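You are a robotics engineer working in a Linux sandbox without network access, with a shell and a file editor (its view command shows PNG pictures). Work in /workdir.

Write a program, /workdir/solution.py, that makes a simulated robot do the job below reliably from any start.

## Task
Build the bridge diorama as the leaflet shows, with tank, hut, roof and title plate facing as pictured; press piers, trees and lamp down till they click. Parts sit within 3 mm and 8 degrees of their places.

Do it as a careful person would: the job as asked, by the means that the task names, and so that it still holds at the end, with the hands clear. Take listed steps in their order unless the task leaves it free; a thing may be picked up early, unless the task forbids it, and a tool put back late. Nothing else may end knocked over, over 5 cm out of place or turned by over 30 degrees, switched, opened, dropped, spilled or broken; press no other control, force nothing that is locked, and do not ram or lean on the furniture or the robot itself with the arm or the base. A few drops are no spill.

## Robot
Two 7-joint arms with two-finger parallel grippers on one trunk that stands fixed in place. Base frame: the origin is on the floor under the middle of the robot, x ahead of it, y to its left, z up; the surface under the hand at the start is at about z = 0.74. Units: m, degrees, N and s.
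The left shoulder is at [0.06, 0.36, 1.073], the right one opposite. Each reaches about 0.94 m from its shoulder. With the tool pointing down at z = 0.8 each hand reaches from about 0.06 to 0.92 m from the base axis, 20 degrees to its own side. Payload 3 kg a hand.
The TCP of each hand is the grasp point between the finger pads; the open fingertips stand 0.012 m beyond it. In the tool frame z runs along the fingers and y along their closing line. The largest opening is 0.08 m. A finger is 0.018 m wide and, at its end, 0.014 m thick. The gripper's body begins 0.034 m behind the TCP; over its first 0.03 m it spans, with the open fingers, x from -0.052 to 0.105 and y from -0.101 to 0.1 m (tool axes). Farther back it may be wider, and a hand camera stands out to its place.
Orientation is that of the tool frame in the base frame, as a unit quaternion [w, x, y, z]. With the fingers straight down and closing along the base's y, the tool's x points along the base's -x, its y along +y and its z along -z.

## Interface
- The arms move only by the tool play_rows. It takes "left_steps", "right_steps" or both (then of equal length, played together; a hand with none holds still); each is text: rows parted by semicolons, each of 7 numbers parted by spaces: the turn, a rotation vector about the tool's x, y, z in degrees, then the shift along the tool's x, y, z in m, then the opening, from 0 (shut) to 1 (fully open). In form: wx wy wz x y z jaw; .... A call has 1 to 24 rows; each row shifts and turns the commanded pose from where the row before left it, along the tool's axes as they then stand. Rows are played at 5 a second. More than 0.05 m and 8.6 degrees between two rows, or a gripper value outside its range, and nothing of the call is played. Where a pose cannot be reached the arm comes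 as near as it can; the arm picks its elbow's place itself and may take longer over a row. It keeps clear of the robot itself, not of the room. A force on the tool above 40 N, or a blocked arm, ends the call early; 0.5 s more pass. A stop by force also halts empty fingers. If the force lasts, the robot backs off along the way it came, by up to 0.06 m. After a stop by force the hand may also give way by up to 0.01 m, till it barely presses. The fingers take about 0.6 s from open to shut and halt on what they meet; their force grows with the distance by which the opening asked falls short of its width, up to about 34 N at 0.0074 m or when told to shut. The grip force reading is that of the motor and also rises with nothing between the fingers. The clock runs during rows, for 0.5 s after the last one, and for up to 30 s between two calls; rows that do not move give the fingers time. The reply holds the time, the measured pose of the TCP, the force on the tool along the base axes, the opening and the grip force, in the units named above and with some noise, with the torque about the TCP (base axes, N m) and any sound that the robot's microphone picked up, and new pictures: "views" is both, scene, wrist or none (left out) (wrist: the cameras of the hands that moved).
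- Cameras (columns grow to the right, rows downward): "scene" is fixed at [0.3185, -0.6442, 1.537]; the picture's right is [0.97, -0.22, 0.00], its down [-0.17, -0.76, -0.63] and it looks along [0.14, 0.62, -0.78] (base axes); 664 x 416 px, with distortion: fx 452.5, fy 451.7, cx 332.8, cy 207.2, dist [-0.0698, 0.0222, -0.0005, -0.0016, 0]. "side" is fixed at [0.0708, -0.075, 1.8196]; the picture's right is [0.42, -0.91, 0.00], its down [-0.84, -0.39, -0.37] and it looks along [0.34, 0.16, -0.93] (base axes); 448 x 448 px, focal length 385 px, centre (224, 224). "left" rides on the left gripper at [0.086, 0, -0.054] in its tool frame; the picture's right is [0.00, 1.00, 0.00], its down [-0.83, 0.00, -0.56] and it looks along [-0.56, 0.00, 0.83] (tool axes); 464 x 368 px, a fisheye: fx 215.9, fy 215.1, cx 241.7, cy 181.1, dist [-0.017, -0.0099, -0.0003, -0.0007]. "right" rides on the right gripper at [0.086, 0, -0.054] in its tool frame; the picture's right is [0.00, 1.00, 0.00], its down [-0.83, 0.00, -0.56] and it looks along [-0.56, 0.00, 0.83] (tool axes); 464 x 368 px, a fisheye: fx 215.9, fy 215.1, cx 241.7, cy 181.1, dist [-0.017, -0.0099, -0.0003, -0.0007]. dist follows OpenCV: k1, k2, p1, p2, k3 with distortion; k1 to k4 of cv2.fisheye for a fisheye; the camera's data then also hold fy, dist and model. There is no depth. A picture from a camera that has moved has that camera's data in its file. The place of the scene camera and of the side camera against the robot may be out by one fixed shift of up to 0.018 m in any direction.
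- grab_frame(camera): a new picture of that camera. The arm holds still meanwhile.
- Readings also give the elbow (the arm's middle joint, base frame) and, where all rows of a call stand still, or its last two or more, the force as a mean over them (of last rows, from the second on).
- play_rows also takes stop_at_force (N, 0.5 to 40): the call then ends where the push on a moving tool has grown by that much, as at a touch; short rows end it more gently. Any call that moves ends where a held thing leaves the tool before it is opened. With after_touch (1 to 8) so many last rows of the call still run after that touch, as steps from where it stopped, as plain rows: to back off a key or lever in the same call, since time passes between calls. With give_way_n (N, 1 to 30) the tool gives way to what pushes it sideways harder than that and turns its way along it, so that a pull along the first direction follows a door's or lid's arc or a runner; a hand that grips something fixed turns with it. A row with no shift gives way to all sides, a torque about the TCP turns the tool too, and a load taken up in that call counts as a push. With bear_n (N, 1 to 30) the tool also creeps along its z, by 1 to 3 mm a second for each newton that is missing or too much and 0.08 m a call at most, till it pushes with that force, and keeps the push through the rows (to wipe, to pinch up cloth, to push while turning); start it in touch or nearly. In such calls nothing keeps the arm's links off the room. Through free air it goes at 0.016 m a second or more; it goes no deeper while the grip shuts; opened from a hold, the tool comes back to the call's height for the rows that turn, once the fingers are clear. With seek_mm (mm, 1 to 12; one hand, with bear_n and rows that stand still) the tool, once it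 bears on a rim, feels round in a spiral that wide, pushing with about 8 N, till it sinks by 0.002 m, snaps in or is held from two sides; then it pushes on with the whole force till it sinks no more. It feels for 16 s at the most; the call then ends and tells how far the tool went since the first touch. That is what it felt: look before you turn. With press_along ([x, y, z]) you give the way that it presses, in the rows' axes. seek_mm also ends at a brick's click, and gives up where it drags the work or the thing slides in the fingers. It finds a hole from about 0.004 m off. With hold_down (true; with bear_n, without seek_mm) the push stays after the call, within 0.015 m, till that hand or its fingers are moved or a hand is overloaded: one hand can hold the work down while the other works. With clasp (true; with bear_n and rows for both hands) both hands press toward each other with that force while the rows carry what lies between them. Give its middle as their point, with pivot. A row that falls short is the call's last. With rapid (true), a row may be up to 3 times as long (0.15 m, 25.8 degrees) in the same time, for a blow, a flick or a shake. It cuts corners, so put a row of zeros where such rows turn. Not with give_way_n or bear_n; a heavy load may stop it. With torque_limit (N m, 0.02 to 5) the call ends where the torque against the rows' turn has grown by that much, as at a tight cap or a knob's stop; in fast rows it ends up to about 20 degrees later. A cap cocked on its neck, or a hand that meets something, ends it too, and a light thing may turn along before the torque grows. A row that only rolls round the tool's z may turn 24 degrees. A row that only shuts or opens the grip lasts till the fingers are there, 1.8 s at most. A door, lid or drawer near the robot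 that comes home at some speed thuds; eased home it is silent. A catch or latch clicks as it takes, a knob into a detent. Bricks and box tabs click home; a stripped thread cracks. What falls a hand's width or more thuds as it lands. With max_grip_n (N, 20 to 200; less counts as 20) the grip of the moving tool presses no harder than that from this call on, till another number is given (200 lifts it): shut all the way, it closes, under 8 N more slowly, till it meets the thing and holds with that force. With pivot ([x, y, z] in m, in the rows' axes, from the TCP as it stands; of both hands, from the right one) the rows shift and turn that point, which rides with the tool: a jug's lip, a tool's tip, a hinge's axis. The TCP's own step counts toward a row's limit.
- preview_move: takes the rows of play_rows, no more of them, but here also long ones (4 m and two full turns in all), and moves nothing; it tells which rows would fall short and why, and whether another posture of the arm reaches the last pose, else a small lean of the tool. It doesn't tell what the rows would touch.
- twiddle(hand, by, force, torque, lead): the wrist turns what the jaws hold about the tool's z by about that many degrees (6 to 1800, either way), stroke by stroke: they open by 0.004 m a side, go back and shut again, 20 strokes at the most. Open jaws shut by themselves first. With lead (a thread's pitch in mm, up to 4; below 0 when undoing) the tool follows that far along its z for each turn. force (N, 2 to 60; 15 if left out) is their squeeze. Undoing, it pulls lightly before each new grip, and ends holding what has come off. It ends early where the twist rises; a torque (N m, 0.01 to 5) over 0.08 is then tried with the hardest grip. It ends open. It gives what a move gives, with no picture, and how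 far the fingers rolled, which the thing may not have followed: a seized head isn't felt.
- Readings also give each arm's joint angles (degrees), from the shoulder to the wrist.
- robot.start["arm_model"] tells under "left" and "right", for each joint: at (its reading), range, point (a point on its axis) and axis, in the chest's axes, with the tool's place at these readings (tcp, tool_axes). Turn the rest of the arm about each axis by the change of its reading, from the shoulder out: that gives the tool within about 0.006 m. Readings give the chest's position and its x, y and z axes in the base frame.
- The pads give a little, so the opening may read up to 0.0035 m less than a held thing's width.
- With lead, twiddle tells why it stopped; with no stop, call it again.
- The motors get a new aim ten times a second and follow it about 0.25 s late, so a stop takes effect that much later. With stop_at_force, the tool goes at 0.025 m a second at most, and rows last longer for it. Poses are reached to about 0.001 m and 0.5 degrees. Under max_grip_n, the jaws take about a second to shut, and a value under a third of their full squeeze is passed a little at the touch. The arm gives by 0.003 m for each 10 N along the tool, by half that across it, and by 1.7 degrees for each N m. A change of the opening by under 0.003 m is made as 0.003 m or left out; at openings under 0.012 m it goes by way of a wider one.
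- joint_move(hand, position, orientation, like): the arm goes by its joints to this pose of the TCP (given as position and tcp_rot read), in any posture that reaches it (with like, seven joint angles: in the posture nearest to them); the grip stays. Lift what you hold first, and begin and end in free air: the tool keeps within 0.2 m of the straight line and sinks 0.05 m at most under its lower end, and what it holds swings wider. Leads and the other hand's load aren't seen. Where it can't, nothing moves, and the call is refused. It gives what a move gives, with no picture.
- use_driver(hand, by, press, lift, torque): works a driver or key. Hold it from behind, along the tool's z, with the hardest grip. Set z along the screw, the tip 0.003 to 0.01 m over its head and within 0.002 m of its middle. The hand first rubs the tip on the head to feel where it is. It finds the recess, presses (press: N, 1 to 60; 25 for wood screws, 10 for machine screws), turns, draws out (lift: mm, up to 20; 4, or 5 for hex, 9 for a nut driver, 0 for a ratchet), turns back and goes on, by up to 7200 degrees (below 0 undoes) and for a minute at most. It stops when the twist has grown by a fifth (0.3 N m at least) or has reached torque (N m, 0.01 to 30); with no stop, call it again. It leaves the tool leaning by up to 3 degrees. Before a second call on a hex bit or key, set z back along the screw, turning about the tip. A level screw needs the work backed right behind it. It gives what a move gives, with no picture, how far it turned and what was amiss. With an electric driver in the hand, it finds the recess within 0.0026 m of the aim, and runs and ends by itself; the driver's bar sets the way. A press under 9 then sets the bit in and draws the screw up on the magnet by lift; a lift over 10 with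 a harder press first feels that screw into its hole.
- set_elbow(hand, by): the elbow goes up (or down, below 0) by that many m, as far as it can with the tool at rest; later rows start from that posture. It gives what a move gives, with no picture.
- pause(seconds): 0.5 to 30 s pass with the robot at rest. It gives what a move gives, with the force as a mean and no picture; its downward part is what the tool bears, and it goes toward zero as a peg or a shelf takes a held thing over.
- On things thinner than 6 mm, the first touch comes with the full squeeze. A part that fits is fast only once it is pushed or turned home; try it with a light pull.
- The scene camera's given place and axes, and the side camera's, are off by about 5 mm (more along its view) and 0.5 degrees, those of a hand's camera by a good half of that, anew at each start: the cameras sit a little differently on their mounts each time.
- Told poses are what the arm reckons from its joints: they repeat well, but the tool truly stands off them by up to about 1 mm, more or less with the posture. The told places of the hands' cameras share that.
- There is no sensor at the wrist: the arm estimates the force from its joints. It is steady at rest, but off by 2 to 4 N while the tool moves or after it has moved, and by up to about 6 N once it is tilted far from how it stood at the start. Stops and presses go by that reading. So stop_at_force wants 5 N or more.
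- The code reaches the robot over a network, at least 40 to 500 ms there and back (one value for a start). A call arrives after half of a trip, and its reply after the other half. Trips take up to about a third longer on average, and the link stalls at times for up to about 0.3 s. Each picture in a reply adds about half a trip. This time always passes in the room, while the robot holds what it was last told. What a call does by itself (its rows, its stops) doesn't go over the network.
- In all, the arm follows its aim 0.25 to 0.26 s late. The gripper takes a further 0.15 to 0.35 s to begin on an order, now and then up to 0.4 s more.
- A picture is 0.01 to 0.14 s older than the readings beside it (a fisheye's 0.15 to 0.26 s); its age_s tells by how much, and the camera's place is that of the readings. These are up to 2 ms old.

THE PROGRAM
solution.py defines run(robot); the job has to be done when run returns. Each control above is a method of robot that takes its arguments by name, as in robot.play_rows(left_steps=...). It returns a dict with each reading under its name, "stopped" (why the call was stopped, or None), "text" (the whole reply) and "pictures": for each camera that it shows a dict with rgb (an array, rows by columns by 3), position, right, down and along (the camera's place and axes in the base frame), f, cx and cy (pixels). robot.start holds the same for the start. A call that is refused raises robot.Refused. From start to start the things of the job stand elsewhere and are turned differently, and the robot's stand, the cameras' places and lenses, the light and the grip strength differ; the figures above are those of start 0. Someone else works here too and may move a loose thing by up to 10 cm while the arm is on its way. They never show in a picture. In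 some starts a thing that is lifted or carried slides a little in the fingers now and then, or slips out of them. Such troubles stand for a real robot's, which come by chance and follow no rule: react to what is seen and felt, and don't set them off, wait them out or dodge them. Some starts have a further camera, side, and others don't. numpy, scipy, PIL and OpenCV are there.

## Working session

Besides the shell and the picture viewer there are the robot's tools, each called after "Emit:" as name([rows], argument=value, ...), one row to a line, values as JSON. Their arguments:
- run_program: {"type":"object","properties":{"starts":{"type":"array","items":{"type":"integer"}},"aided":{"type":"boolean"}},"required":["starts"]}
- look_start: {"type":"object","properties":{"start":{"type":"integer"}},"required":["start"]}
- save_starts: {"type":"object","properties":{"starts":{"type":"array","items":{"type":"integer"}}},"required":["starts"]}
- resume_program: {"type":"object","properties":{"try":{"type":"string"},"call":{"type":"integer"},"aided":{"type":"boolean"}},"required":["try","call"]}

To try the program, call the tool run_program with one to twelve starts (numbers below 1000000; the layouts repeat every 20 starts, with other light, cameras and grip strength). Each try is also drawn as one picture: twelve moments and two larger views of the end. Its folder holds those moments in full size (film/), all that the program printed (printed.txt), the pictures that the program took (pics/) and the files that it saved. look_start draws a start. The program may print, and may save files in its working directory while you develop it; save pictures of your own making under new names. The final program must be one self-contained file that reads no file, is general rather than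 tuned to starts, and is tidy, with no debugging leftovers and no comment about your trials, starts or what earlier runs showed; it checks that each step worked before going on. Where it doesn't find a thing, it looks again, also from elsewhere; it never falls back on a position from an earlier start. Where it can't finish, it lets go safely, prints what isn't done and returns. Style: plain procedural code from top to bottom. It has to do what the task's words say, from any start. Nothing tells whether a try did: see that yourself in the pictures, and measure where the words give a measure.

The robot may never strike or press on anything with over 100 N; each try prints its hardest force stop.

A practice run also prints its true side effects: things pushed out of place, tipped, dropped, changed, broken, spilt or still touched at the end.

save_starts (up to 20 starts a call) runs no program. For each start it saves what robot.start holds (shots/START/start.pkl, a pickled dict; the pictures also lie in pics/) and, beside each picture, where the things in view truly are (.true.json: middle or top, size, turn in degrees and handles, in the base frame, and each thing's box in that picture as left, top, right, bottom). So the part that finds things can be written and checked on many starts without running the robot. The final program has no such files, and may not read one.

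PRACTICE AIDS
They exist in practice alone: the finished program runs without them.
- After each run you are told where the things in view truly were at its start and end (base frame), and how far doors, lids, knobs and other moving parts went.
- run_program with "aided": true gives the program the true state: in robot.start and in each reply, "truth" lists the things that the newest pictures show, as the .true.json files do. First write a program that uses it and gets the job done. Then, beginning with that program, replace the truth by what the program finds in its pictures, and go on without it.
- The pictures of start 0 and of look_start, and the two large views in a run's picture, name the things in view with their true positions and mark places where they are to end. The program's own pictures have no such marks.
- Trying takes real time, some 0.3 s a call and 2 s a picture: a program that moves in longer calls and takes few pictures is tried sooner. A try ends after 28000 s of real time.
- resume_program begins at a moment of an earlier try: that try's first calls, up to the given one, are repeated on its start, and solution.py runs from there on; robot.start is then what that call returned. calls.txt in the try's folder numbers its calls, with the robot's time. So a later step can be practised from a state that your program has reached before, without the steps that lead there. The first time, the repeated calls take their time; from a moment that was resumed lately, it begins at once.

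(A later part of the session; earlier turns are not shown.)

```bash
cd /workdir; cat src/45*; cat dev/debug.py; tail -40 runs/060_start157/solution.py
```

```text
# ---------------------------------------------------------------- looking

SWEEP_HEIGHT = 1.06
SWEEP = [(0.42, 0.42, 30), (0.7, 0.42, 10), (0.7, 0.1, 10), (0.42, 0.1, 30)]
# Bearing, slants and distance of the views by which the cameras are calibrated.
BASE_VIEWS = [(60, (15, 26, 35), 0.25), (120, (35, 45), 0.17), (160, (15, 26, 35), 0.25),
              (200, (35, 45), 0.15), (240, (15, 26, 35), 0.25), (300, (26, 40), 0.2)]
# Qualities of a fit at which a thing counts as seen.
SEEN_FROM_AFAR, SEEN_FROM_NEAR, SEEN_WELL = 0.34, 0.38, 0.58


def snapshot(hand):
    play(hand, [np.zeros(6)])
    view = make_view(hand, world.robot.grab_frame(camera=hand)["pictures"][hand])
    load = arms[hand].load
    if load:
        load.pose = view.tool @ inv(load.held)
    return view


def look_from(hands, poses):
    """A picture from the easiest of these tool poses, or None if none can be reached."""
    tree, choices = cKDTree(obstacles()), []
    for hand in hands if poses else []:
        q, cost = postures(hand, poses)
        cost = cost + 0.5 * np.abs(q - arms[hand].q).max(1) + 1.5 * arms[hand].parked
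        free = np.isfinite(cost) & (arm_clearance(hand, q, tree, True) > 0.015)
        choices += [(cost[i], hand, q[i], poses[i]) for i in np.flatnonzero(free)]
    for _, hand, q, pose in sorted(choices, key=lambda choice: choice[0])[:4]:
        if route(hand, q):
            travel(hand, q, pose)
            return snapshot(hand)
    return None


def look_at(point, bearings, slants, distance, hands=HANDS):
    """A picture of a point from one of these bearings and slants, past the leaflet."""
    poses = []
    for bearing, slant, tilt in product(bearings, slants, (26, 40)):
        axes = turn("z", bearing + 180) @ turn("y", tilt - slant) @ DOWN
        toward_eye = apply(turn("z", bearing) @ turn("y", slant), (0, 0, 1))
        line = apply(inv(world.leaflet.pose), point + np.outer(np.linspace(0, distance, 12), toward_eye))
        if outside(SHAPES["leaflet"], line).min() > 0.01:
            poses.append(frame(point + distance * toward_eye - apply(axes, arms["left"].mount[:3, 3])) @ axes)
    return look_from(hands, poses)


def sweep(offset=0):
    """Pictures of the whole table from above, by both hands."""
    views = [look_from([hand], [frame((x - offset, (y + offset) * SIDE[hand], SWEEP_HEIGHT + extra))
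                                @ turn("y", pitch) @ DOWN for extra in (0, 0.05)])
             for hand in HANDS for x, y, pitch in SWEEP]
    return [view for view in views if view]


def find(kind, views, *where):
    """Adds a thing of this kind to the known ones if the views show one that is not known yet."""
    thing = Record(kind=kind, name=len(world.things), hand=None, seat=None, lost=False, examined=False,
                   misses=0, handled=False, clicked=False, tumbled=False, sure=False)
    ranked = search(thing, views, *where)
    if ranked and ranked[0][0] > SEEN_FROM_AFAR * (0.75 if kind == "truss" else 1):
        thing.pose = ranked[0][1]
        world.things.append(thing)
        return thing
    return None


def look_for(kind, views):
    """Finds one more part of a kind, if need be by closer pictures of its likeliest places."""
    part = find(kind, views)
    for place in [] if part else likely_places(Record(kind=kind, name=None), views)[:3]:
        part = part or find(kind, all_round(place, [], 3, 0.24), place, 0.1)
    return part


def calibrate_on_base(views):
    """Adds near views of the base and calibrates the cameras on them; False if the base was moved meanwhile."""
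    base = world.base
    near = [look_at(middle_of(base), (bearing - 20, bearing, bearing + 20), slants, distance, [hand])
            for hand, (bearing, slants, distance) in product(HANDS[::-1], BASE_VIEWS)]
    near = [view for view in near if view]
    views += near
    calibrate(base, views)
    base.pose = rank(base, both_ways(base.pose), near)[0][1]
    calibrate(base, views)
    fits = [rank(base, [base.pose], [view])[0] for view in near]
    return all(quality > SEEN_FROM_AFAR and apart(pose, base.pose)[0] < 4 for quality, pose in fits)


def survey():
    """Finds the table, the base, the leaflet and the parts, and calibrates the cameras on the base."""
    world.back, world.left, world.base, world.leaflet = 1.3, 0.64, None, None
    world.clutter = level_grid(0.55, 1.3, ARMS_RIGHT, 0.8, 0.02, SWEEP_HEIGHT - 0.055).reshape(-1, 3)
    for hand in HANDS:
        glide(hand, frame((0, 0, max(0, SWEEP_HEIGHT - arms[hand].aim[2, 3]))) @ arms[hand].aim)
    views, offsets = [], [0, -0.1, 0.08]
    while offsets and not world.leaflet:
        views += sweep(offsets.pop(0))
        balance_white(views)
        measure_table(views)
        world.base = world.base or find("base", views)
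        world.leaflet = world.base and find("leaflet", views, middle_of(world.base), 0.55)
    if not world.leaflet:
        raise Trouble("the base and its leaflet are not to be seen")
    map_clutter(views)
    for tries_left in (2, 1, 0):
        if calibrate_on_base(views) or not tries_left:
            break
        for arm in arms.values():
            arm.mount = arm.told_mount
        views = sweep()
        world.base.pose = next((pose for _, pose in search(world.base, views)), world.base.pose)
        map_clutter(views)
    missing = sorted((kind for kind, *_ in STEPS), key=list(LOOKS).index)
    while True:
        missing = [kind for kind in missing if not find(kind, views)]
        if not missing or not offsets:
            break
        views += sweep(offsets.pop(0))
    for kind in missing:
        look_for(kind, views)
    map_clutter(views)


def place_base(pose):
    """Gives the base a pose; what sits on it goes along."""
    world.base.pose = pose
    for part in world.things:
        if part.seat is not None:
            part.pose = pose @ part.seat


def follow_base(views):
    """Fits the base afresh, as the arm sees it from here; if one view alone shows it moved, it counts as lost."""
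    base, before = world.base, world.base.pose
    quality, pose = rank(base, [before], views)[0]
    if quality < SEEN_WELL:
        rivals = [found for _, found in search(base, views, middle_of(base))[:1]]
        rivals += [before @ shift(*axis * step) for axis in np.eye(2) for step in range(-42, 43, 12)]
        for rival in rivals:
            place_base(min(both_ways(rival), key=lambda way: apart(way, before)[1]))
            rival_quality, rival = rank(base, [base.pose], views)[0]
            if rival_quality > quality + 0.04:
                quality, pose = rival_quality, rival
    seen, moved = quality > SEEN_FROM_AFAR, max(apart(before, pose)) > 8
    base.lost = not seen or (moved and len(views) == 1)
    place_base(pose if seen else before)
    if moved or not seen:
        for part in loose_parts():
            part.lost = part.lost or (not part.hand and room_round(part, part.pose) < 5 * MM)
        raise Trouble("the base has been moved")


def spot_again(part, views):
    """Finds a part at its last place or, unless that was examined, near by; tells whether the views show it."""
    def merit(fit):
        return fit[0] - 0.004 * min(10, mismatch(part.kind, fit[1], part.pose))

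    quality, pose = max(rank(part, nudged(part.pose), views), key=merit)
    skin = SHAPES[part.kind].skin
    last_place = cKDTree(apply(pose, skin))
    for _, rival in [] if part.examined else search(part, views, middle_of(part), 0.16)[:3]:
        overlaps = last_place.query(apply(rival, skin))[0].min() < 3 * MM
        if mismatch(part.kind, rival, pose) > 5 and (overlaps or quality < SEEN_FROM_NEAR + 0.1):
            quality, pose = max([(quality, pose)] + rank(part, nudged(rival), views), key=merit)
    if quality > SEEN_FROM_NEAR:
        part.sure = part.sure and mismatch(part.kind, pose, part.pose) < 10
        part.pose = pose
    return quality > SEEN_FROM_NEAR


def check_neighbours(part, view):
    """Follows the base and the loose parts near by that are no longer where they were."""
    if in_sight(world.base, view) > 0.4 and agreement(world.base, [view]) < 0.5:
        follow_base([view])
    for thing in loose_parts():
        if (thing is not part and not thing.lost and np.linalg.norm(middle_of(thing) - view.tool[:3, 3]) < 0.22
                and in_sight(thing, view) > 0.8 and agreement(thing, [view]) < 0.4):
            spot_again(thing, [view])


def look_round(point, views, slants, distance):
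    """Adds a picture of a point from a side that the views have not had yet."""
    taken = [unit((camera(view)[:3, 3] - point)[:2]) for view in views]
    bearings = [bearing for bearing in range(0, 360, 20)
                if all(side @ turn("z", bearing)[:2, 0] < 0.5 for side in taken)]
    view = look_at(point, bearings, slants, distance)
    views += [view] if view else []
    return view


def all_round(point, views, count, distance):
    """The views, filled up to a number with pictures of a point from other sides."""
    while len(views) < count and look_round(point, views, (30, 42), distance):
        pass
    return views


def make_sure(part, views):
    """Adds views of a part from more sides until it is clear which way it faces."""
    near = views[:1]
    while not part.sure and not settle_facing(part, views) and len(near) < 4:
        if not look_round(middle_of(part), near, (50, 60), 0.16):
            break
        views.append(near[-1])
    part.sure = True


def examine(part, point):
    """Looks at a place from several sides; tells whether the part lies there, in whatever way."""
    point = np.r_[point[:2], TABLE + 0.01]
    views = all_round(point, [], 4, 0.24)
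    views += all_round(point, [], 3 - len(views), 0.33)
    if len(views) < 2:
        return False
    found = [(quality + FLAT_BONUS, pose) for quality, pose in search(part, views, point, 0.2)[:1]]
    found += search_fallen(part, views, point)
    found = [entry for entry in found if over_table(apply(entry[1], SHAPES[part.kind].middle))]
    quality, pose = max(found, key=lambda entry: entry[0], default=(0, None))
    if quality > SEEN_FROM_NEAR:
        part.pose, part.lost, part.examined = pose, False, True
        part.sure, part.tumbled = False, part.kind in TUMBLES
        make_sure(part, views)
    return quality > SEEN_FROM_NEAR


def hunt(part):
    """Looks for a part that is not where it was: there, on the base, then over the whole table."""
    if not (examine(part, middle_of(part)) or examine(part, middle_of(world.base))
            or any(examine(part, place) for place in likely_places(part, sweep())[:4])):
        raise Trouble(f"a {part.kind} is not to be seen")


def look_over():
    """Pictures of the diorama from all sides."""
    views = all_round(middle_of(world.base), [], 4, 0.24)
    follow_base(views)
    return views


def clearly_turned(part, views):
    """Whether the views show a part clearly facing another way than it should."""
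    guess = Record(**vars(part))
    return settle_facing(guess, views) and mismatch(part.kind, guess.pose, part.pose) > 45


def sits_right(part, views):
    """Measures whether a part is at its seat and faces as it should."""
    as_seated = rank(part, [part.pose], views, IN_SEAT)[0][0]
    quality, pose = rank(part, nudged(part.pose), views, ANY_WAY)[0]
    middle = frame(SHAPES[part.kind].middle)
    distance, angle = apart(part.pose @ middle, pose @ middle)
    elsewhere = quality > as_seated + 0.04 and (distance > 2.3 or angle > 6)
    return as_seated > 0.3 and not elsewhere and not clearly_turned(part, views)


def inspect(part, views):
    """Judges a fitted part by near pictures from several sides; one that does not sit right counts as lost."""
    follow_base(all_round(middle_of(part), views, 3, 0.18))
    if not sits_right(part, views):
        part.seat, part.lost = None, True
    return not part.lost


def is_seated(part, hand, doubtful):
    """Checks a part that a hand has just left: by one picture, and in doubt from more sides."""
    views = [snapshot(hand)]
    follow_base(views)
    quality, pose = rank(part, nudged(part.pose), views)[0]
    if (not doubtful and quality > SEEN_FROM_NEAR and mismatch(part.kind, pose, part.pose) < 1.5
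            and not clearly_turned(part, views)):
        return True
    return inspect(part, views)

# ================================================================ DEBUG (development only)
import pickle as _pk, time as _tm, traceback as _tb, copy as _cp
np.set_printoptions(precision=1, suppress=True, linewidth=200)
_D = Record(n=0, truth=[], now=[], log=[], depth=0, calls=0)
def _kind(x):
    n = x['name'].split()[-1]; n = {'model': 'tank'}.get(n, n)
    if x['name'] == 'diorama leaflet': return 'leaflet'
    return n if n in SHAPES and n != 'leaflet' else None
def _err(t):
    c = [x for x in _D.truth if _kind(x) == t.kind]
    if not c: return '(no truth)'
    m = middle_of(t); x = min(c, key=lambda x: np.linalg.norm(np.array(x['centre']) - m))
    tilt = math.degrees(math.acos(np.clip(t.pose[2, 2], -1, 1)))
    yaw = math.degrees(math.atan2(t.pose[1, 0], t.pose[0, 0])); n = 360 / SYMMETRY.get(t.kind, 1)
    dy = f"yaw {(yaw - x['yaw'] + n / 2) % n - n / 2:.1f}" if tilt < 45 and n > 40 else ''
    return f"est-true {(m - x['centre']) / MM} {dy} tilt {tilt:.1f}/{x['tilt']}"
def _seat(t):
    c = [x for x in _D.truth if _kind(x) == t.kind]; b = [x for x in _D.truth if _kind(x) == 'base']
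    if not c or not b: return ''
    x = min(c, key=lambda x: np.linalg.norm(np.array(x['centre']) - middle_of(t))); b = b[0]
    p = apply(inv(on_table(*b['centre'][:2], b['yaw'])), x['centre']) / MM
    return f"TRUE on base {p[:2]} foot {(x['foot_top_z'][0] - TABLE) / MM:.1f} mid {p[2]:.1f} yaw {(x['yaw'] - b['yaw'] + 180) % 360 - 180:.1f} tilt {x['tilt']}"
_F = open('log.txt', 'w')
_print = print
def print(*a):
    _print(*a, file=_F, flush=True); _print(*a) if not str(a[0]).startswith('[') else None
def _say(*a): print(f"[{_D.calls} {world.reading['time']:.0f}s p{_D.n}]", *a)
class _Spy:
    def __init__(s, r): s.r = r; s.start = r.start; s.Refused = r.Refused
    def __getattr__(s, name):
        def call(**k):
            _D.calls += 1
            try: r = getattr(s.r, name)(**k)
            except s.Refused as e: _say('  REFUSED', name, e); raise
            t = r.get('truth', []); _D.now = t['things'] if isinstance(t, dict) else t
            if name == 'grab_frame':
                t = r.get('truth', []); _D.truth = t['things'] if isinstance(t, dict) else t; _D.n += 1
                p = dict(r['pictures'][k['camera']]); p['rgb'] = cv2.imencode('.png', p['rgb'])[1]
                _D.log.append(dict(hand=k['camera'], pic=p, truth=_D.truth, call=_D.calls, stack=[f.name for f in _tb.extract_stack()][-7:-2],
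                                   reading={a: b for a, b in world.reading.items() if a not in ('pictures', 'text', 'truth', 'arm_model')},
                                   things=[_cp.deepcopy(vars(t)) for t in world.things]))
            if (r.get('stopped') and 'as much as was asked' not in r['stopped']) or r.get('heard', 'snap') != 'snap': _say('  ', name, 'stopped:', r.get('stopped'), 'heard:', r.get('heard'))
            if getattr(world, 'leaflet', None) and name != 'grab_frame':
                for h in HANDS:
                    if not arms[h].parked:
                        c, rad = arm_balls(h, np.radians(r[h + '_joint angles'])[None]); d = outside(SHAPES['leaflet'], apply(inv(world.leaflet.pose), c[0, :12])).min(1) - rad[:12]
                        if d.min() < 0.004: _say('  CLOSE to leaflet', name, h, d.argmin(), round(d.min() / MM, 1))
            if 'seek_mm' in k: _say('  SEEK', r['text'].split('chest axes')[-1][-260:].replace('\n', ' '))
            return r
        return call
def _wrap(name, after):
    f = globals()[name]
    def g(*a, **k):
        t = _tm.process_time(); r = f(*a, **k); after(r, _tm.process_time() - t, *a, **k); return r
    globals()[name] = g
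def _vis(v): return f"{v.hand[0]} {v.cost:.1f}" + (f" w{v.grasp.width} tilt{math.degrees(math.acos(min(1, -(v.pose @ v.grasp.pose)[2, 2]))):.0f} at {v.pose[:2, 3] / MM}" if hasattr(v, 'pose') else ' held')
def _sv(r, t):
    _say(f'survey cpu {t:.0f}', [x.kind for x in world.things], {h: ((inv(arms[h].told_mount) @ arms[h].mount)[:3, 3] / MM) for h in HANDS})
_wrap('survey', _sv)
_wrap('plan_move', lambda r, t, p, g: _say(f'PLAN {p.kind} cpu {t:.1f}:', r[0], *([_vis(r[1]), f'gcost {r[1].grasp.cost:.1f} sag {r[1].grasp.sag:.0f}', '>', _vis(r[2]) if r[0] != 'pass' else ''] if r[0] else [])))
_wrap('spot_again', lambda r, t, p, v: _say(f'  spot {p.kind} {r} cpu {t:.1f}', _err(p)))
_wrap('settle_facing', lambda r, t, p, v: _say(f'  facing {r}', _err(p)) if p.kind in LOOKALIKES else None)
_wrap('pick', lambda r, t, p, v: _say(f'  pick {r} gap {gap(v.hand):.1f}'))
_wrap('look_at_load', lambda v, t, p: _say(f'  load gap {v.gap:.1f} slid {(p.pose[:3, 3] - (v.tool @ inv(p.grasp.pose))[:3, 3]) / MM}', _err(p)))
_wrap('follow_base', lambda r, t, v: _say('    base', _err(world.base)))
def _tap(r, t, p, s):
    c = [x for x in _D.now if _kind(x) == p.kind]; b = [x for x in _D.now if _kind(x) == 'base']; o = ''
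    if c and b:
        x = min(c, key=lambda x: np.linalg.norm(np.array(x['centre']) - apply(world.base.pose @ s, SHAPES[p.kind].middle))); b = b[0]
        B = on_table(*b['centre'][:2], b['yaw']); e = (apply(inv(B), x['centre']) - apply(s, SHAPES[p.kind].middle)) / MM
        ty = unit(tool_pose(p.hand)[:3, 1] * (1, 1, 0)); w = B[:3, :3] @ e
        o = f"TRUE off base-axes {e} tap-axes [{w @ np.cross(ty, (0, 0, 1)):.1f} {w @ ty:.1f}] yaw {(x['yaw'] - b['yaw'] + 45) % 90 - 45:.1f} tilt {x['tilt']}"
    _say(f'    TAP {p.kind} height {r:.1f} F', np.array(world.reading[p.hand + '_contact_force']), o)
_wrap('height_over', _tap)
_wrap('press', lambda r, t, h, u, m=0: _say(f'    press {r} F {push(h) - u:.1f} (unloaded {u})'))
_wrap('sits_right', lambda r, t, p, v: _say(f'  SITS {p.kind} {r}', _err(p), _seat(p)))
_wrap('is_seated', lambda r, t, p, h, doubtful: _say(f'  SEATED {p.kind} {r}', _seat(p)))
_wrap('examine', lambda r, t, p, at: _say(f'  examined {p.kind} {r} cpu {t:.0f} at {at[:2] / MM}', _err(p)))
_wrap('hand_over', lambda r, t, p, v: _say(f'  handed over, gap {gap(p.hand):.1f}'))
_wrap('set_jaws', lambda r, t, h, mm: _say(f'    shut {h} gap {gap(h):.1f}') if mm == 0 else None)
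_run = run
def run(robot):
    try: _run(_Spy(robot))
    except Exception: print(_tb.format_exc())
    _say('END cpu', round(_tm.process_time()))
    _pk.dump(dict(log=_D.log, start={k: v for k, v in robot.start.items() if k != 'pictures'}, pics=robot.start['pictures'],
                  arms={h: dict(mount=arms[h].mount, white=getattr(arms[h], 'white', None)) for h in HANDS},
                  world={k: getattr(world, k, None) for k in ('front', 'back', 'left', 'right', 'clutter')}, final=[vars(t) for t in world.things]), open('dbg.pkl', 'wb'))
_wrap('calibrate_on_base', lambda r, t, v: _say(f'  calibrated {r}', _err(world.base)))
_wrap('look_for', lambda r, t, k, v: _say(f'  look_for {k}', _err(r) if r else None))
_recover = recover
def recover(t):
    if not isinstance(t, Trouble): print('EXC ' + _tb.format_exc())
    _recover(t)
_wrap('gets_boxed_in', lambda r, t, p: _say(f'  BOXED {p.kind}') if r else None)
    if c and b:
        x = min(c, key=lambda x: np.linalg.norm(np.array(x['centre']) - apply(world.base.pose @ s, SHAPES[p.kind].middle))); b = b[0]
        B = on_table(*b['centre'][:2], b['yaw']); e = (apply(inv(B), x['centre']) - apply(s, SHAPES[p.kind].middle)) / MM
        ty = unit(tool_pose(p.hand)[:3, 1] * (1, 1, 0)); w = B[:3, :3] @ e
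        o = f"TRUE off base-axes {e} tap-axes [{w @ np.cross(ty, (0, 0, 1)):.1f} {w @ ty:.1f}] yaw {(x['yaw'] - b['yaw'] + 45) % 90 - 45:.1f} tilt {x['tilt']}"
    _say(f'    TAP {p.kind} height {r:.1f} F', np.array(world.reading[p.hand + '_contact_force']), o)
_wrap('height_over', _tap)
_wrap('press', lambda r, t, h, u, m=0: _say(f'    press {r} F {push(h) - u:.1f} (unloaded {u})'))
_wrap('sits_right', lambda r, t, p, v: _say(f'  SITS {p.kind} {r}', _err(p), _seat(p)))
_wrap('is_seated', lambda r, t, p, h, doubtful: _say(f'  SEATED {p.kind} {r}', _seat(p)))
_wrap('examine', lambda r, t, p, at: _say(f'  examined {p.kind} {r} cpu {t:.0f} at {at[:2] / MM}', _err(p)))
_wrap('hand_over', lambda r, t, p, v: _say(f'  handed over, gap {gap(p.hand):.1f}'))
_wrap('set_jaws', lambda r, t, h, mm: _say(f'    shut {h} gap {gap(h):.1f}') if mm == 0 else None)
_run = run
def run(robot):
    try: _run(_Spy(robot))
    except Exception: print(_tb.format_exc())
    _say('END cpu', round(_tm.process_time()))
    _pk.dump(dict(log=_D.log, start={k: v for k, v in robot.start.items() if k != 'pictures'}, pics=robot.start['pictures'],
                  arms={h: dict(mount=arms[h].mount, white=getattr(arms[h], 'white', None)) for h in HANDS},
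                  world={k: getattr(world, k, None) for k in ('front', 'back', 'left', 'right', 'clutter')}, final=[vars(t) for t in world.things]), open('dbg.pkl', 'wb'))
_wrap('calibrate_on_base', lambda r, t, v: _say(f'  calibrated {r}', _err(world.base)))
_wrap('look_for', lambda r, t, k, v: _say(f'  look_for {k}', _err(r) if r else None))
_recover = recover
def recover(t):
    if not isinstance(t, Trouble): print('EXC ' + _tb.format_exc())
    _recover(t)
_wrap('gets_boxed_in', lambda r, t, p: _say(f'  BOXED {p.kind}') if r else None)
# fault injection: the first pier, lamp and tree are not pressed at their first try; the second pier is picked 3 mm off
_skipped = {}; _press = press; _insert = insert; _top = press_on_top; _close = close_on
def insert(part, seat, visit):
    _skipped['now'] = part.kind in CLICKING and part.kind not in _skipped; _skipped[part.kind] = 1
    return _insert(part, seat, visit)
def press(hand, unloaded, m=FAR): return "snap" in world.heard if _skipped['now'] else _press(hand, unloaded, m)
def press_on_top(part, hand): return "snap" in world.heard if _skipped['now'] else _top(part, hand)
def close_on(part, hand, grasp, tool):
    if part.kind == 'pier' and grasp.final and any(t.clicked for t in world.things) and 'off' not in _skipped:
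        _skipped['off'] = 1; tool = tool @ shift(x=3 if robot_sign() else -3); _say('  PICK OFF')
    return _close(part, hand, grasp, tool)
def robot_sign(): return world.base.pose[0, 3] > 0.55
```

```bash
cd /workdir; cat src/50*; cat src/00*; cat tmp/score50.py | head -40
```

```text
# ---------------------------------------------------------------- planning

HOVER, STRAIGHT, PARTED, DRAG_STAGE = 70, 30, 130, 40
LEAST_ROOM = 0.8 * MM
WAY = np.array([0, 8, 18, STRAIGHT, 40, 55, HOVER])
HAND = make_shape([("robot", corners) for corners in (
    prism("y", -102, 102, [(x * s, z) for s in BOTH for x, z in ((20, -34), (32, -50), (32, -105))]),
    box(-54, 0, -20, 20, -90, -42),
    prism("y", -14, 14, [(75, -60), (93, -47), (111, -73), (94, -85)]),
    prism("y", -14, 14, [(25, -85), (80, -66), (94, -85), (25, -105)]))], 8)
FINGER = make_shape([("robot", prism("x", -9, 9, [(0, 12), (14, 12), (16, -6), (0, -6)])),
                     ("robot", prism("x", -11, 11, [(5, -6), (16, -6), (25, -22), (25, -36), (5, -36)]))], 5)
ACROSS = turn("z", 90)


def grips(tips, width, opening, way=UPRIGHT, leans=(0, -15, 15, -30, 30), final=True):
    """Grasps that reach down to the points (mm) with the fingertips, leaning about the closing line."""
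    found = []
    for tip, lean, flip in product(tips, leans, (0, 180)):
        height = 12 * math.cos(math.radians(lean)) + 9 * abs(math.sin(math.radians(lean)))
        found.append(Record(pose=shift(*tip) @ way @ shift(z=height) @ turn("y", lean) @ turn("z", flip) @ DOWN,
                            width=width, opening=opening, final=final, sag=0, cost=final * (lean / 27) ** 2))
    return found


def tilted_grips(tips, width, opening, leans):
    """Grasps in which a lying part can be stood up."""
    return grips(tips, width, opening, leans=[-lean for lean in leans], final=False)


GRASPS = {
    "pier": grips([(0, 0, 9)], 20, 32, ACROSS) + tilted_grips([(-6.9, -36.3, 19.3), (-6.9, 36.3, 19.3)], 15, 30, [60]),
    "deck": grips([(0, 0, 2)], 56, 68),
    "tank": grips([(-15, 0, 6)], 50, 62),
    "truss": grips([(-38, 0, 28.2), (38, 0, 28.2)], 5, 16),
    "plate": grips([(0, 0, 6)], 76, 80, ACROSS),
    "hut": grips([(0, 0, 14)], 36, 48) + grips([(0, 0, 14)], 36, 48, ACROSS),
    "roof": grips([(0, 0, 4)], 42, 54, ACROSS),
    "tree": grips([(0, 0, 42)], 26, 44) + tilted_grips([(-4, 0, 36.4)], 26, 44, [50, 60]),
    "lamp": grips([(0, 0, 32)], 4, 32) + tilted_grips([(-9, 0, 29.2)], 4, 32, [47])
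    + tilted_grips([(-9, 0, 27)], 4, 32, [60]),
}
# Points (mm) round which a part can be pinched to get it out of an awkward place or attitude.
PINCHES = {
    "pier": [(0, y, 10) for y in (-36, -15, 15, 36)], "deck": [(x, 0, 5) for x in (-55, 0, 55)],
    "tank": [(-45, 0, 12), (-18, 0, 14), (12, 0, 12)], "plate": [(x, 0, 5) for x in (-26, 0, 26)],
    "truss": [(x, 0, z) for x in (-42, 0, 42) for z in (4, 30)], "hut": [(0, 0, 9), (0, 0, 25)],
    "roof": [(0, 0, 9)], "tree": [(0, 0, 44)], "lamp": [(0, 0, 10), (0, 0, 36)],
}
# How crooked (degrees) a pinch may be; a square part that is taken by two corners may shoot out of the fingers.
MOST_SKEW = 40
SAFE_SKEW = {**dict.fromkeys(PINCHES, MOST_SKEW), "hut": 20, "roof": 20}


def table_room(tool, grasp):
    tips = np.array(box(-9, 9, -grasp.opening / 2 - 14, grasp.opening / 2 + 14, 0, 12)) * MM
    return min(apply(tool, tips)[:, 2].min() + 3 * MM, apply(tool, HAND.vertices)[:, 2].min()) - TABLE


def hand_room(tool, grasp, points, offsets):
    """Room round the hand at a grasp, shifted by each of the offsets; the fingers need less than the body."""
    local = apply(inv(tool), points[np.linalg.norm(points - apply(tool, (0.02, 0, -0.05)), axis=1) < 0.2])
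    local = (local - (offsets @ tool[:3, :3])[:, None]).reshape(-1, 3)
    body = outside(HAND, local[local[:, 2] < -0.02]).min(initial=0.02)
    local = local[(local[:, 2] < 0.03) & (np.abs(local[:, 0]) < 0.03)]
    local[:, 1] = np.abs(local[:, 1])
    local[:, 1] -= np.clip(local[:, 1] - 0.007, grasp.width * MM / 2, grasp.opening * MM / 2)
    return min(body - 1.5 * MM, outside(FINGER, local).min(initial=0.02))


def pinch(kind, pose, tool, back):
    """The grasp of a part between fingers that stand at least so far (mm) back from a tool pose, or None.

    A part that is held off its middle may swing down in the fingers; the grasp's sag (mm) allows for that."""
    skin = SHAPES[kind].skin
    local = apply(inv(tool) @ pose, skin) / MM
    between = local[(np.abs(local[:, 0]) < 11) & (local[:, 2] < 13), 1]
    grasp = Record(width=np.ptp(between), opening=min(80, np.ptp(between) + 12), final=False)
    tool = tool @ shift(y=(between.min() + between.max()) / 2)
    back = max(back, (4.2 - table_room(tool, grasp) / MM) / -tool[2, 2])
    grasp.sag = 2.5 * max(0, abs(local[:, 0].mean()) - 10)
    grasp.pose, grasp.cost = inv(pose) @ tool @ shift(z=-back), back / 10 + grasp.sag / 40
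    on_pads = local[(np.abs(local[:, 0]) < 9) & (local[:, 2] + back < 9), 1]
    if (back < 13 and len(on_pads) and grasp.width < min(77, np.ptp(on_pads) + 4)
            and outside(HAND, apply(inv(grasp.pose), skin)).min() > 2 * MM):
        return grasp
    return None


def pinches(kind, pose, most_skew=0):
    """Grasps from many sides on a part in any pose; with a skew they also meet its faces at an angle."""
    closings = [unit(line * (1, 1, abs(line[2]) > 0.12)) for line in pose[:3, :3].T if abs(line[2]) < 0.7]
    if SYMMETRY.get(kind, 1) > 2:
        closings = [unit(np.cross(pose[:3, 2], (1e-6, 0, 1)))]
    skews, rolls = sorted(range(-most_skew, most_skew + 1, 20), key=abs), (0, -14, 14) if most_skew else [0]
    found = []
    for point, closing in product(np.array(PINCHES[kind]) * MM, closings):
        level = unit(np.cross(closing, (0, 0, 1)))
        centre = frame(apply(pose, point), np.array([level, closing, np.cross(level, closing)]).T)
        for skew, roll, lean, flip, back in product(skews, rolls, (0, -22, 22, -42, 42), (0, 180), (0, 8)):
            tool = centre @ turn("z", skew) @ turn("x", roll) @ turn("y", lean) @ turn("z", flip) @ DOWN
            grasp = pinch(kind, pose, tool, back)
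            if grasp and not (found and np.allclose(grasp.pose, found[-1].pose)):
                grasp.cost += (skew / 25) ** 2 + (roll / 12) ** 2
                found.append(grasp)
    return found


def visits(part, poses, holds, swerve=0):
    """The ways to bring a hand with a grasp to a part in one of these poses, best first.

    The empty hand comes and goes along its fingers, the laden hand upright. With a swerve (mm) the outer
    part of both ways bends away from the shoulder."""
    points = obstacles(part)
    tree, found = cKDTree(points), []
    for hand in HANDS:
        tries = [(pose, grasp) for holder, grasp in holds if holder == hand for pose in poses
                 if table_room(pose @ grasp.pose, grasp) > 4 * MM]
        if not tries:
            continue
        tools = np.array([pose @ grasp.pose for pose, grasp in tries])
        outward = unit((tools[:, :3, 3] - arms[hand].points[0]) * (1, 1, 0))
        bend = outward[:, None] * (np.maximum(0, WAY - STRAIGHT) * swerve / (HOVER - STRAIGHT))[:, None]
        behind, above = (bend - tools[:, None, :3, 2] * WAY[:, None]) * MM, (bend + np.outer(WAY, (0, 0, 1))) * MM
        above[:, -1, 2] += [grasp.sag * MM for _, grasp in tries]
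        q, cost = postures(hand, tools)
        arm_room, hovers = arm_clearance(hand, q, tree), []
        for offsets in (behind, above):
            hover = tools.copy()
            hover[:, :3, 3] += offsets[:, -1]
            q_hover, cost_hover = inverse(hand, hover, q, 14, 0.03)
            cost, arm_room = np.maximum(cost, cost_hover), np.minimum(arm_room, arm_clearance(hand, q_hover, tree))
            hovers.append(list(zip(q_hover, hover)))
        for i in np.flatnonzero(np.isfinite(cost) & (arm_room > 0.01)):
            pose, grasp = tries[i]
            offsets = np.r_[behind[i], above[i]]
            farthest = (apply(tools[i], HAND.vertices).max(0) + offsets.max(0))[:2]
            room = min(hand_room(tools[i], grasp, points, offsets), *((world.back, world.left) - farthest))
            if swerve:
                carried = apply(pose, SHAPES[part.kind].skin[::3]) + above[i, WAY > STRAIGHT, None]
                room = min(room, tree.query(carried, distance_upper_bound=0.02)[0].min() - 3 * MM)
            if room > LEAST_ROOM:
                eye = (tools[i] @ arms[hand].mount)[:3, 3]
                line_of_sight = np.linspace(eye, apply(pose, SHAPES[part.kind].middle), 20)
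                hidden = tree.query(line_of_sight[:15])[0].min() < 4 * MM
                crowding = 3 * math.exp(-room / 0.0025) + 2 * max(0, 1 - arm_room[i] / 0.05)
                variety = world.doubt * world.dice.random()
                found.append(Record(hand=hand, grasp=grasp, pose=pose, behind=hovers[0][i], above=hovers[1][i],
                                    cost=cost[i] + crowding + 5 * hidden + swerve / 50 + variety))
    return sorted(found, key=lambda visit: visit.cost + visit.grasp.cost)


def ways_to_pick(part, poses, grasps):
    """The visits that take up a part with one of these grasps; for a held part, the hold that it is in."""
    if part.hand:
        return [Record(hand=part.hand, grasp=part.grasp, cost=0)]
    holds = list(product(HANDS, grasps))
    return visits(part, poses, holds) or visits(part, poses, holds, swerve=60)


def cheapest(moves):
    """The best of some moves, each being its cost, its first visit and its second."""
    return min(moves, key=lambda move: move[0], default=(np.inf, None, None))


def pairs(firsts, seconds):
    """The moves that begin with one of the first visits and end with one of the second."""
    return [(first.cost + second.cost + first.grasp.cost, first, second) for first in firsts for second in seconds
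            if first.hand == second.hand and first.grasp is second.grasp]


def best_holds(found, count=4):
    """Hands and grasps of each hand's best visits."""
    return [(hand, grasp) for hand in HANDS for grasp in
            list({id(visit.grasp): visit.grasp for visit in found if visit.hand == hand}.values())[:count]]


def free_spots(part, hands):
    """Free places on the table to put a part down, those first that suit these hands and are not by the edge."""
    radius = SHAPES[part.kind].radius
    spots = np.vstack(level_grid(world.front + radius + 0.025, world.back - 0.2, WORK_RIGHT, world.left - 0.15, 0.015))
    room = cKDTree(obstacles(part)[:, :2]).query(spots[:, :2])[0] - radius
    cost = 0.3 * np.linalg.norm(spots - middle_of(part), axis=1) - 3 * np.minimum(room, 0.08)
    cost += 1.5 * np.maximum(0, world.front + 0.17 - spots[:, 0])
    for hand in hands:
        cost += 6 * (np.linalg.norm((spots - arms[hand].points[0])[:, :2], axis=1) - 0.5) ** 2
    cost[room < 0.015] = np.inf
    while np.isfinite(cost.min()):
        spot = spots[cost.argmin()]
        cost[np.linalg.norm(spots - spot, axis=1) < 0.06] = np.inf
        yield spot


def room_round(part, pose):
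    """How far a part in this pose would be from all else on the table."""
    return cKDTree(obstacles(part)).query(apply(pose, SHAPES[part.kind].skin))[0].min()


def can_rest(kind, attitude, grasp):
    """Whether a part can be put on the table in this attitude and grasp."""
    return table_room(resting(kind, attitude, 0, 0) @ grasp.pose, grasp) > 4 * MM


def all_yaws(part, attitude, spot):
    return [resting(part.kind, turn("z", yaw) @ attitude, *spot[:2]) for yaw in range(0, 360, 30)]


def relay(part, attitude, picks, next_holds, further_cost=lambda visit: 0):
    """The best move to a free place, in this attitude, from which one of the next holds can be taken."""
    picks, moves = [visit for visit in picks if can_rest(part.kind, attitude, visit.grasp)], []
    spots = free_spots(part, [picks[0].hand, next_holds[0][0]]) if picks and next_holds else []
    for tried, spot in enumerate(spots):
        if tried >= (3 if cheapest(moves)[0] < np.inf else 25):
            break
        lays = all_yaws(part, attitude, spot)
        alike = [variants(part.kind, lay)[:1 if attitude is UPRIGHT else None] for lay in lays]
        onward = visits(part, sum(alike, []), next_holds)
        for cost, pick_up, put in pairs(picks, visits(part, lays, best_holds(picks))):
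            same = variants(part.kind, put.pose)
            cost += min([visit.cost + further_cost(visit) for visit in onward
                         if np.abs(same - visit.pose).max((1, 2)).min() < 1e-4], default=np.inf)
            moves.append((cost, pick_up, put))
    return cheapest(moves)


def set_aside(part, picks):
    """The best move to a free place, in whatever attitude suits the grasp."""
    moves, attitudes = [], stable_attitudes(SHAPES[part.kind])
    if SYMMETRY.get(part.kind, 1) > 2 and abs(part.pose[2, 2]) < 0.1:
        attitudes.append(frame(axes=part.pose[:3, :3]))
    for pick_up, spot in product(picks[:30], list(free_spots(part, HANDS))[:6]):
        attitude = min(attitudes, key=lambda rest: (rest @ pick_up.grasp.pose)[2, 2]
                       - can_rest(part.kind, rest, pick_up.grasp) - 0.5 * (rest[2, 2] > 0.99))
        moves += pairs([pick_up], visits(part, all_yaws(part, attitude, spot), [(pick_up.hand, pick_up.grasp)]))[:1]
        if len(moves) == 4:
            break
    return cheapest(moves)


def touch_points(part):
    """Where fingertips can bear on a part: its top near the middle or, if it is hollow there, its rim all round."""
    skin = apply(part.pose, SHAPES[part.kind].skin)
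    spread = (skin - middle_of(part))[:, :2]
    merit = skin[:, 2] - 0.5 * np.linalg.norm(spread, axis=1)
    rim = skin[(merit[:, None] + 0.1 * np.c_[spread, -spread]).argmax(0)]
    return rim if np.ptp(rim, axis=0)[:2].min() > 20 * MM else skin[[merit.argmax()]]


def drag_out(part, stages):
    """The best move that draws a part away from its neighbours or the end of reach, the shut fingertips on its top."""
    skin, points = apply(part.pose, SHAPES[part.kind].skin), obstacles(part)
    tree, gains = cKDTree(points[points[:, 2] > skin[:, 2].min() + 4 * MM]), []
    for bearing in range(0, 360, 20):
        way = turn("z", bearing)[:3, 0] * DRAG_STAGE * MM
        trail = skin + np.outer(np.arange(3 * stages + 1) / 3, way)[:, None]
        rooms = tree.query(trail)[0].min(1)
        passable = rooms[1:].min() > (5 * MM if stages > 1 else rooms[0] / 2 - MM)
        rooms = np.minimum(rooms, WORK_REACH - np.linalg.norm(trail.mean(1)[:, :2], axis=1) - 0.06)
        if passable and rooms[0] < 0.1 and (skin + (stages + 1) * way)[:, 0].min() > world.front:
            gains.append((np.mean(rooms[-3:]) - rooms[0], bearing, way))
    moves = []
    for gain, bearing, way in sorted(gains, reverse=True)[:3]:
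        drawn = [frame(stage * way) @ part.pose for stage in range(1, stages + 1)]
        if gain < 4 * MM and not ways_to_pick(part, drawn[-1:], pinches(part.kind, drawn[-1])):
            continue
        touches = []
        for top, behind, yaw in product(touch_points(part), (0, 6), range(0, 180, 30)):
            lead = (top - middle_of(part)) @ unit(way) / MM - behind
            for touch in grips([(-behind, 0, 0)], 0, 0, turn("z", yaw), (0, -15, 15, -42, 42)):
                touch.pose = inv(part.pose) @ frame(top) @ turn("z", bearing) @ touch.pose
                touch.final, touch.cost = False, 3 * touch.cost + lead / 6 - 200 * gain + 6
                touches.append(touch)
        starts = ends = visits(part, [part.pose], list(product(HANDS, touches)))
        for pose in drawn:
            ends = visits(part, [pose], best_holds(ends, 4 * stages))
        moves += pairs(starts, ends)
    return cheapest(moves)


def hand_points(grasp):
    """Points on the hand and its fingers in a grasp, in the part's axes."""
    finger = np.concatenate([FINGER.skin + (0, span * MM / 2, 0) for span in (grasp.width, grasp.opening)])
    return apply(grasp.pose, np.r_[HAND.skin, finger, finger * (1, -1, 1)])


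def meeting(part, picks):
    """The best move that passes a part to the other hand in mid-air, into a grasp in which it can be stood up."""
    takes = pinches(part.kind, on_table(0, 0))
    tree, moves = cKDTree(obstacles(part)), []
    spots = list(free_spots(part, HANDS))[:3]
    for pick_up in picks if spots else []:
        giver, given, taker = pick_up.hand, pick_up.grasp, other(pick_up.hand)
        points, apart_enough = hand_points(given), []
        for take in takes:
            parting = np.r_[np.outer(WAY, -take.pose[:3, 2]), np.outer(WAY, given.pose[:3, 2])] * MM
            room = hand_room(take.pose, take, points, parting)
            apart_enough += [(take.cost - 100 * room, take)] * int(room > 5 * MM)
        for cost, take in sorted(apart_enough, key=lambda entry: entry[0])[:2]:
            poses = [shift(z=240) @ frame(spot) @ turn("z", yaw * SIDE[taker]) @ turn("y", -pitch)
                     @ turn("z", roll) @ DOWN @ inv(given.pose)
                     for spot, yaw, pitch, roll in product(spots, (50, 90), (20, 50, 80), range(0, 360, 30))]
            q, giving = postures(giver, poses @ given.pose)
            q_take, taking = postures(taker, poses @ take.pose)
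            waits = poses @ take.pose @ shift(z=-PARTED)
            q_wait, waiting = inverse(taker, waits, q_take, 14, 0.03)
            q_left, leaving = inverse(giver, poses @ given.pose @ shift(z=-PARTED), q, 14, 0.03)
            room = np.minimum(arm_clearance(taker, q_wait, tree, True, q),
                              arm_clearance(giver, q_left, tree, True, q_take))
            crowding = np.where(room > 0.01, 0.03 / room, np.inf)
            costs = np.maximum(giving, leaving) + np.maximum(taking, waiting) + crowding
            i = costs.argmin()
            moves.append((costs[i] + cost + pick_up.cost + given.cost, pick_up,
                          Record(hand=giver, above=(q[i], poses[i] @ given.pose), pose=poses[i],
                                 taker=Record(hand=taker, grasp=take, behind=(q_wait[i], waits[i])))))
        if sum(move[0] < np.inf for move in moves) > 4:
            break
    return cheapest(moves)


def aside_options(part):
    """The best moves to a free place: with a square pinch or a crooked one, by a drag, at last by two corners."""
    def pinched(most_skew):
        return set_aside(part, ways_to_pick(part, [part.pose], pinches(part.kind, part.pose, most_skew)))

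    yield "aside", 16, pinched(0)
    yield "aside", 20, pinched(SAFE_SKEW[part.kind])
    if part.examined:
        yield "drag", 30, drag_out(part, 1)
        yield "drag", 45, drag_out(part, 3)
    if part.examined and SAFE_SKEW[part.kind] < MOST_SKEW:
        yield "aside", 60, pinched(MOST_SKEW)


def move_options(part, goal):
    """The best move of each sort toward a goal, the simplest sort first: its ending, a surcharge and the move."""
    kind, grasps = part.kind, GRASPS[part.kind]
    finals = visits(part, variants(kind, goal), [hold for hold in product(HANDS, grasps) if hold[1].final])
    if not finals:
        return
    least = finals[0].cost + finals[0].grasp.cost

    def stand(picks):
        return relay(part, UPRIGHT, picks, best_holds(finals),
                     lambda visit: cheapest(pairs([visit], finals))[0] - visit.cost - least)

    picks = ways_to_pick(part, variants(kind, part.pose), grasps)
    cost, pick_up, put = cheapest(pairs(picks, finals))
    yield "insert", 0, (cost - least, pick_up, put)
    yield "lay", 2, stand(picks)
    picks = ways_to_pick(part, [part.pose], pinches(kind, part.pose))
    yield "lay", 3, stand(picks)
    for rest in USUAL_RESTS.get(kind, [])[1:] if picks else []:
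        lying = min(variants(kind, rest), key=lambda attitude: (attitude @ picks[0].grasp.pose)[2, 2])
        standing_holds = [hold for hold in product(HANDS, grasps) if can_rest(kind, UPRIGHT, hold[1])]
        yield "lay", 4, relay(part, lying, picks, standing_holds)
    if not part.hand:
        yield "pass", 7, meeting(part, picks)
    yield from aside_options(part)


def plan_move(part, goal):
    """What a part's next move is to end with, and its two visits; without a goal it is only moved aside."""
    least, plan = np.inf, (None, None, None)
    for ending, surcharge, (cost, pick_up, put) in aside_options(part) if goal is None else move_options(part, goal):
        if cost + surcharge < least:
            least, plan = cost + surcharge, (ending, pick_up, put)
        if least < surcharge + 4:
            break
    return plan


def pick_cost(part):
    """The cost of the easiest way to pinch a part where it lies."""
    for most_skew in (0, SAFE_SKEW[part.kind]):
        picks = ways_to_pick(part, [part.pose], pinches(part.kind, part.pose, most_skew))
        if picks:
            return picks[0].cost + picks[0].grasp.cost
    return np.inf


def gets_boxed_in(part):
    """Whether a part will be hard to take up once the steps before its own are done."""
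    last = max(number for number, (kind, *_) in enumerate(STEPS) if kind == part.kind)
    built = np.concatenate([apply(world.base.pose @ shift(*place), SHAPES[kind].skin) for kind, *place in STEPS[:last]])
    if cKDTree(built).query(middle_of(part))[0] > 0.15:
        return False
    clutter, cost_now = world.clutter, pick_cost(part)
    world.clutter = np.r_[clutter, built]
    cost_then = pick_cost(part)
    world.clutter = clutter
    return cost_then > cost_now + 2 or cost_then == np.inf
"""Builds the bridge diorama with two arms and their hand cameras."""
import math
from itertools import product
from types import SimpleNamespace as Record

import cv2
import numpy as np
from scipy import ndimage
from scipy.sparse.csgraph import dijkstra
from scipy.spatial import ConvexHull, cKDTree
from scipy.spatial.transform import Rotation

MM = 0.001
FAR = 9.0
TABLE = 0.74
WORK_REACH = 1.02
# The table runs on to the right: the work keeps left of the first y, and the arms left of the second.
WORK_RIGHT, ARMS_RIGHT = -0.5, -0.8
HANDS = ("left", "right")
SIDE = {"left": 1, "right": -1}
DOWN = np.diag([-1.0, 1.0, -1.0, 1.0])

world = Record()
arms = {}


class Trouble(Exception):
    """A step did not go as planned."""
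import sys; sys.path.insert(0,'/workdir/tmp')
from score42 import score
D={
160:"466 149 765 -93;501 148 791 87;430 151 791 88;466 149 780 -93;518 27 799 -93;518 27 820 -93;394 153 763 -93;466 142 798 -92;468 189 767 -93;529 269 822 15;464 109 767 -93;415 260 822 147;415 49 816 41",
161:"578 83 765 8;573 118 791 8;583 48 791 -172;579 83 780 8;689 156 799 8;689 156 820 -172;588 12 763 8;586 85 798 8;618 89 767 8;479 13 822 8;538 78 767 8;449 124 822 8;685 52 816 23",
162:"561 150 765 -90;597 150 791 -90;525 150 791 90;561 150 780 90;618 30 799 -90;618 31 820 -90;489 150 763 -90;562 142 798 -90;561 190 767 -90;505 258 822 0;561 110 767 -90;619 272 822 120;515 48 816 22",
163:"388 58 765 -87;352 57 791 -87;424 60 791 93;388 59 780 93;451 -58 799 -87;450 -58 820 -87;316 55 763 -87;389 51 798 -87;390 18 767 93;327 164 822 -105;386 98 767 -87;440 183 822 -57;347 -46 816 104",
164:"575 97 765 91;539 96 791 91;611 98 791 -89;575 97 780 -89;516 216 799 91;516 216 820 91;647 98 763 91;576 105 798 91;574 137 767 -89;520 -26 822 -29;576 57 767 -89;633 -10 822 -47;619 200 816 173",
165:"608 101 765 -90;645 101 791 -90;572 100 791 -90;609 101 780 -90;665 -19 799 -90;665 -19 820 90;536 101 763 -90;609 94 798 -90;608 141 767 -90;666 223 822 19;608 61 767 -90;552 209 822 30;562 -1 816 -17",
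166:"375 144 765 91;411 144 791 -89;340 143 791 -89;375 144 780 91;317 264 799 91;317 264 820 -89;447 145 763 91;376 151 798 91;376 104 767 -89;433 37 822 -11;375 184 767 -89;319 21 822 1;420 246 816 81",
167:"466 116 765 -90;430 116 791 90;502 115 791 -90;466 116 780 -90;523 -5 799 -90;523 -5 820 90;394 115 763 -90;467 109 798 -90;466 76 767 -90;410 224 822 -4;466 156 767 -90;524 238 822 60;420 14 816 -90",
168:"529 13 765 -107;495 23 791 -107;563 2 791 73;530 13 780 73;548 -119 799 -107;548 -119 820 73;460 34 763 -107;528 6 798 -107;541 51 767 73;621 112 822 115;518 -25 767 72;508 133 822 162;455 -71 816 105",
169:"588 44 765 89;553 46 791 -91;624 44 791 -91;588 45 780 89;534 165 799 89;534 165 820 -91;661 43 763 89;589 51 798 89;589 84 767 89;528 -77 822 28;588 4 767 89;642 -65 822 29;637 145 816 -28"}
for s,t in D.items(): score(s,t)
```

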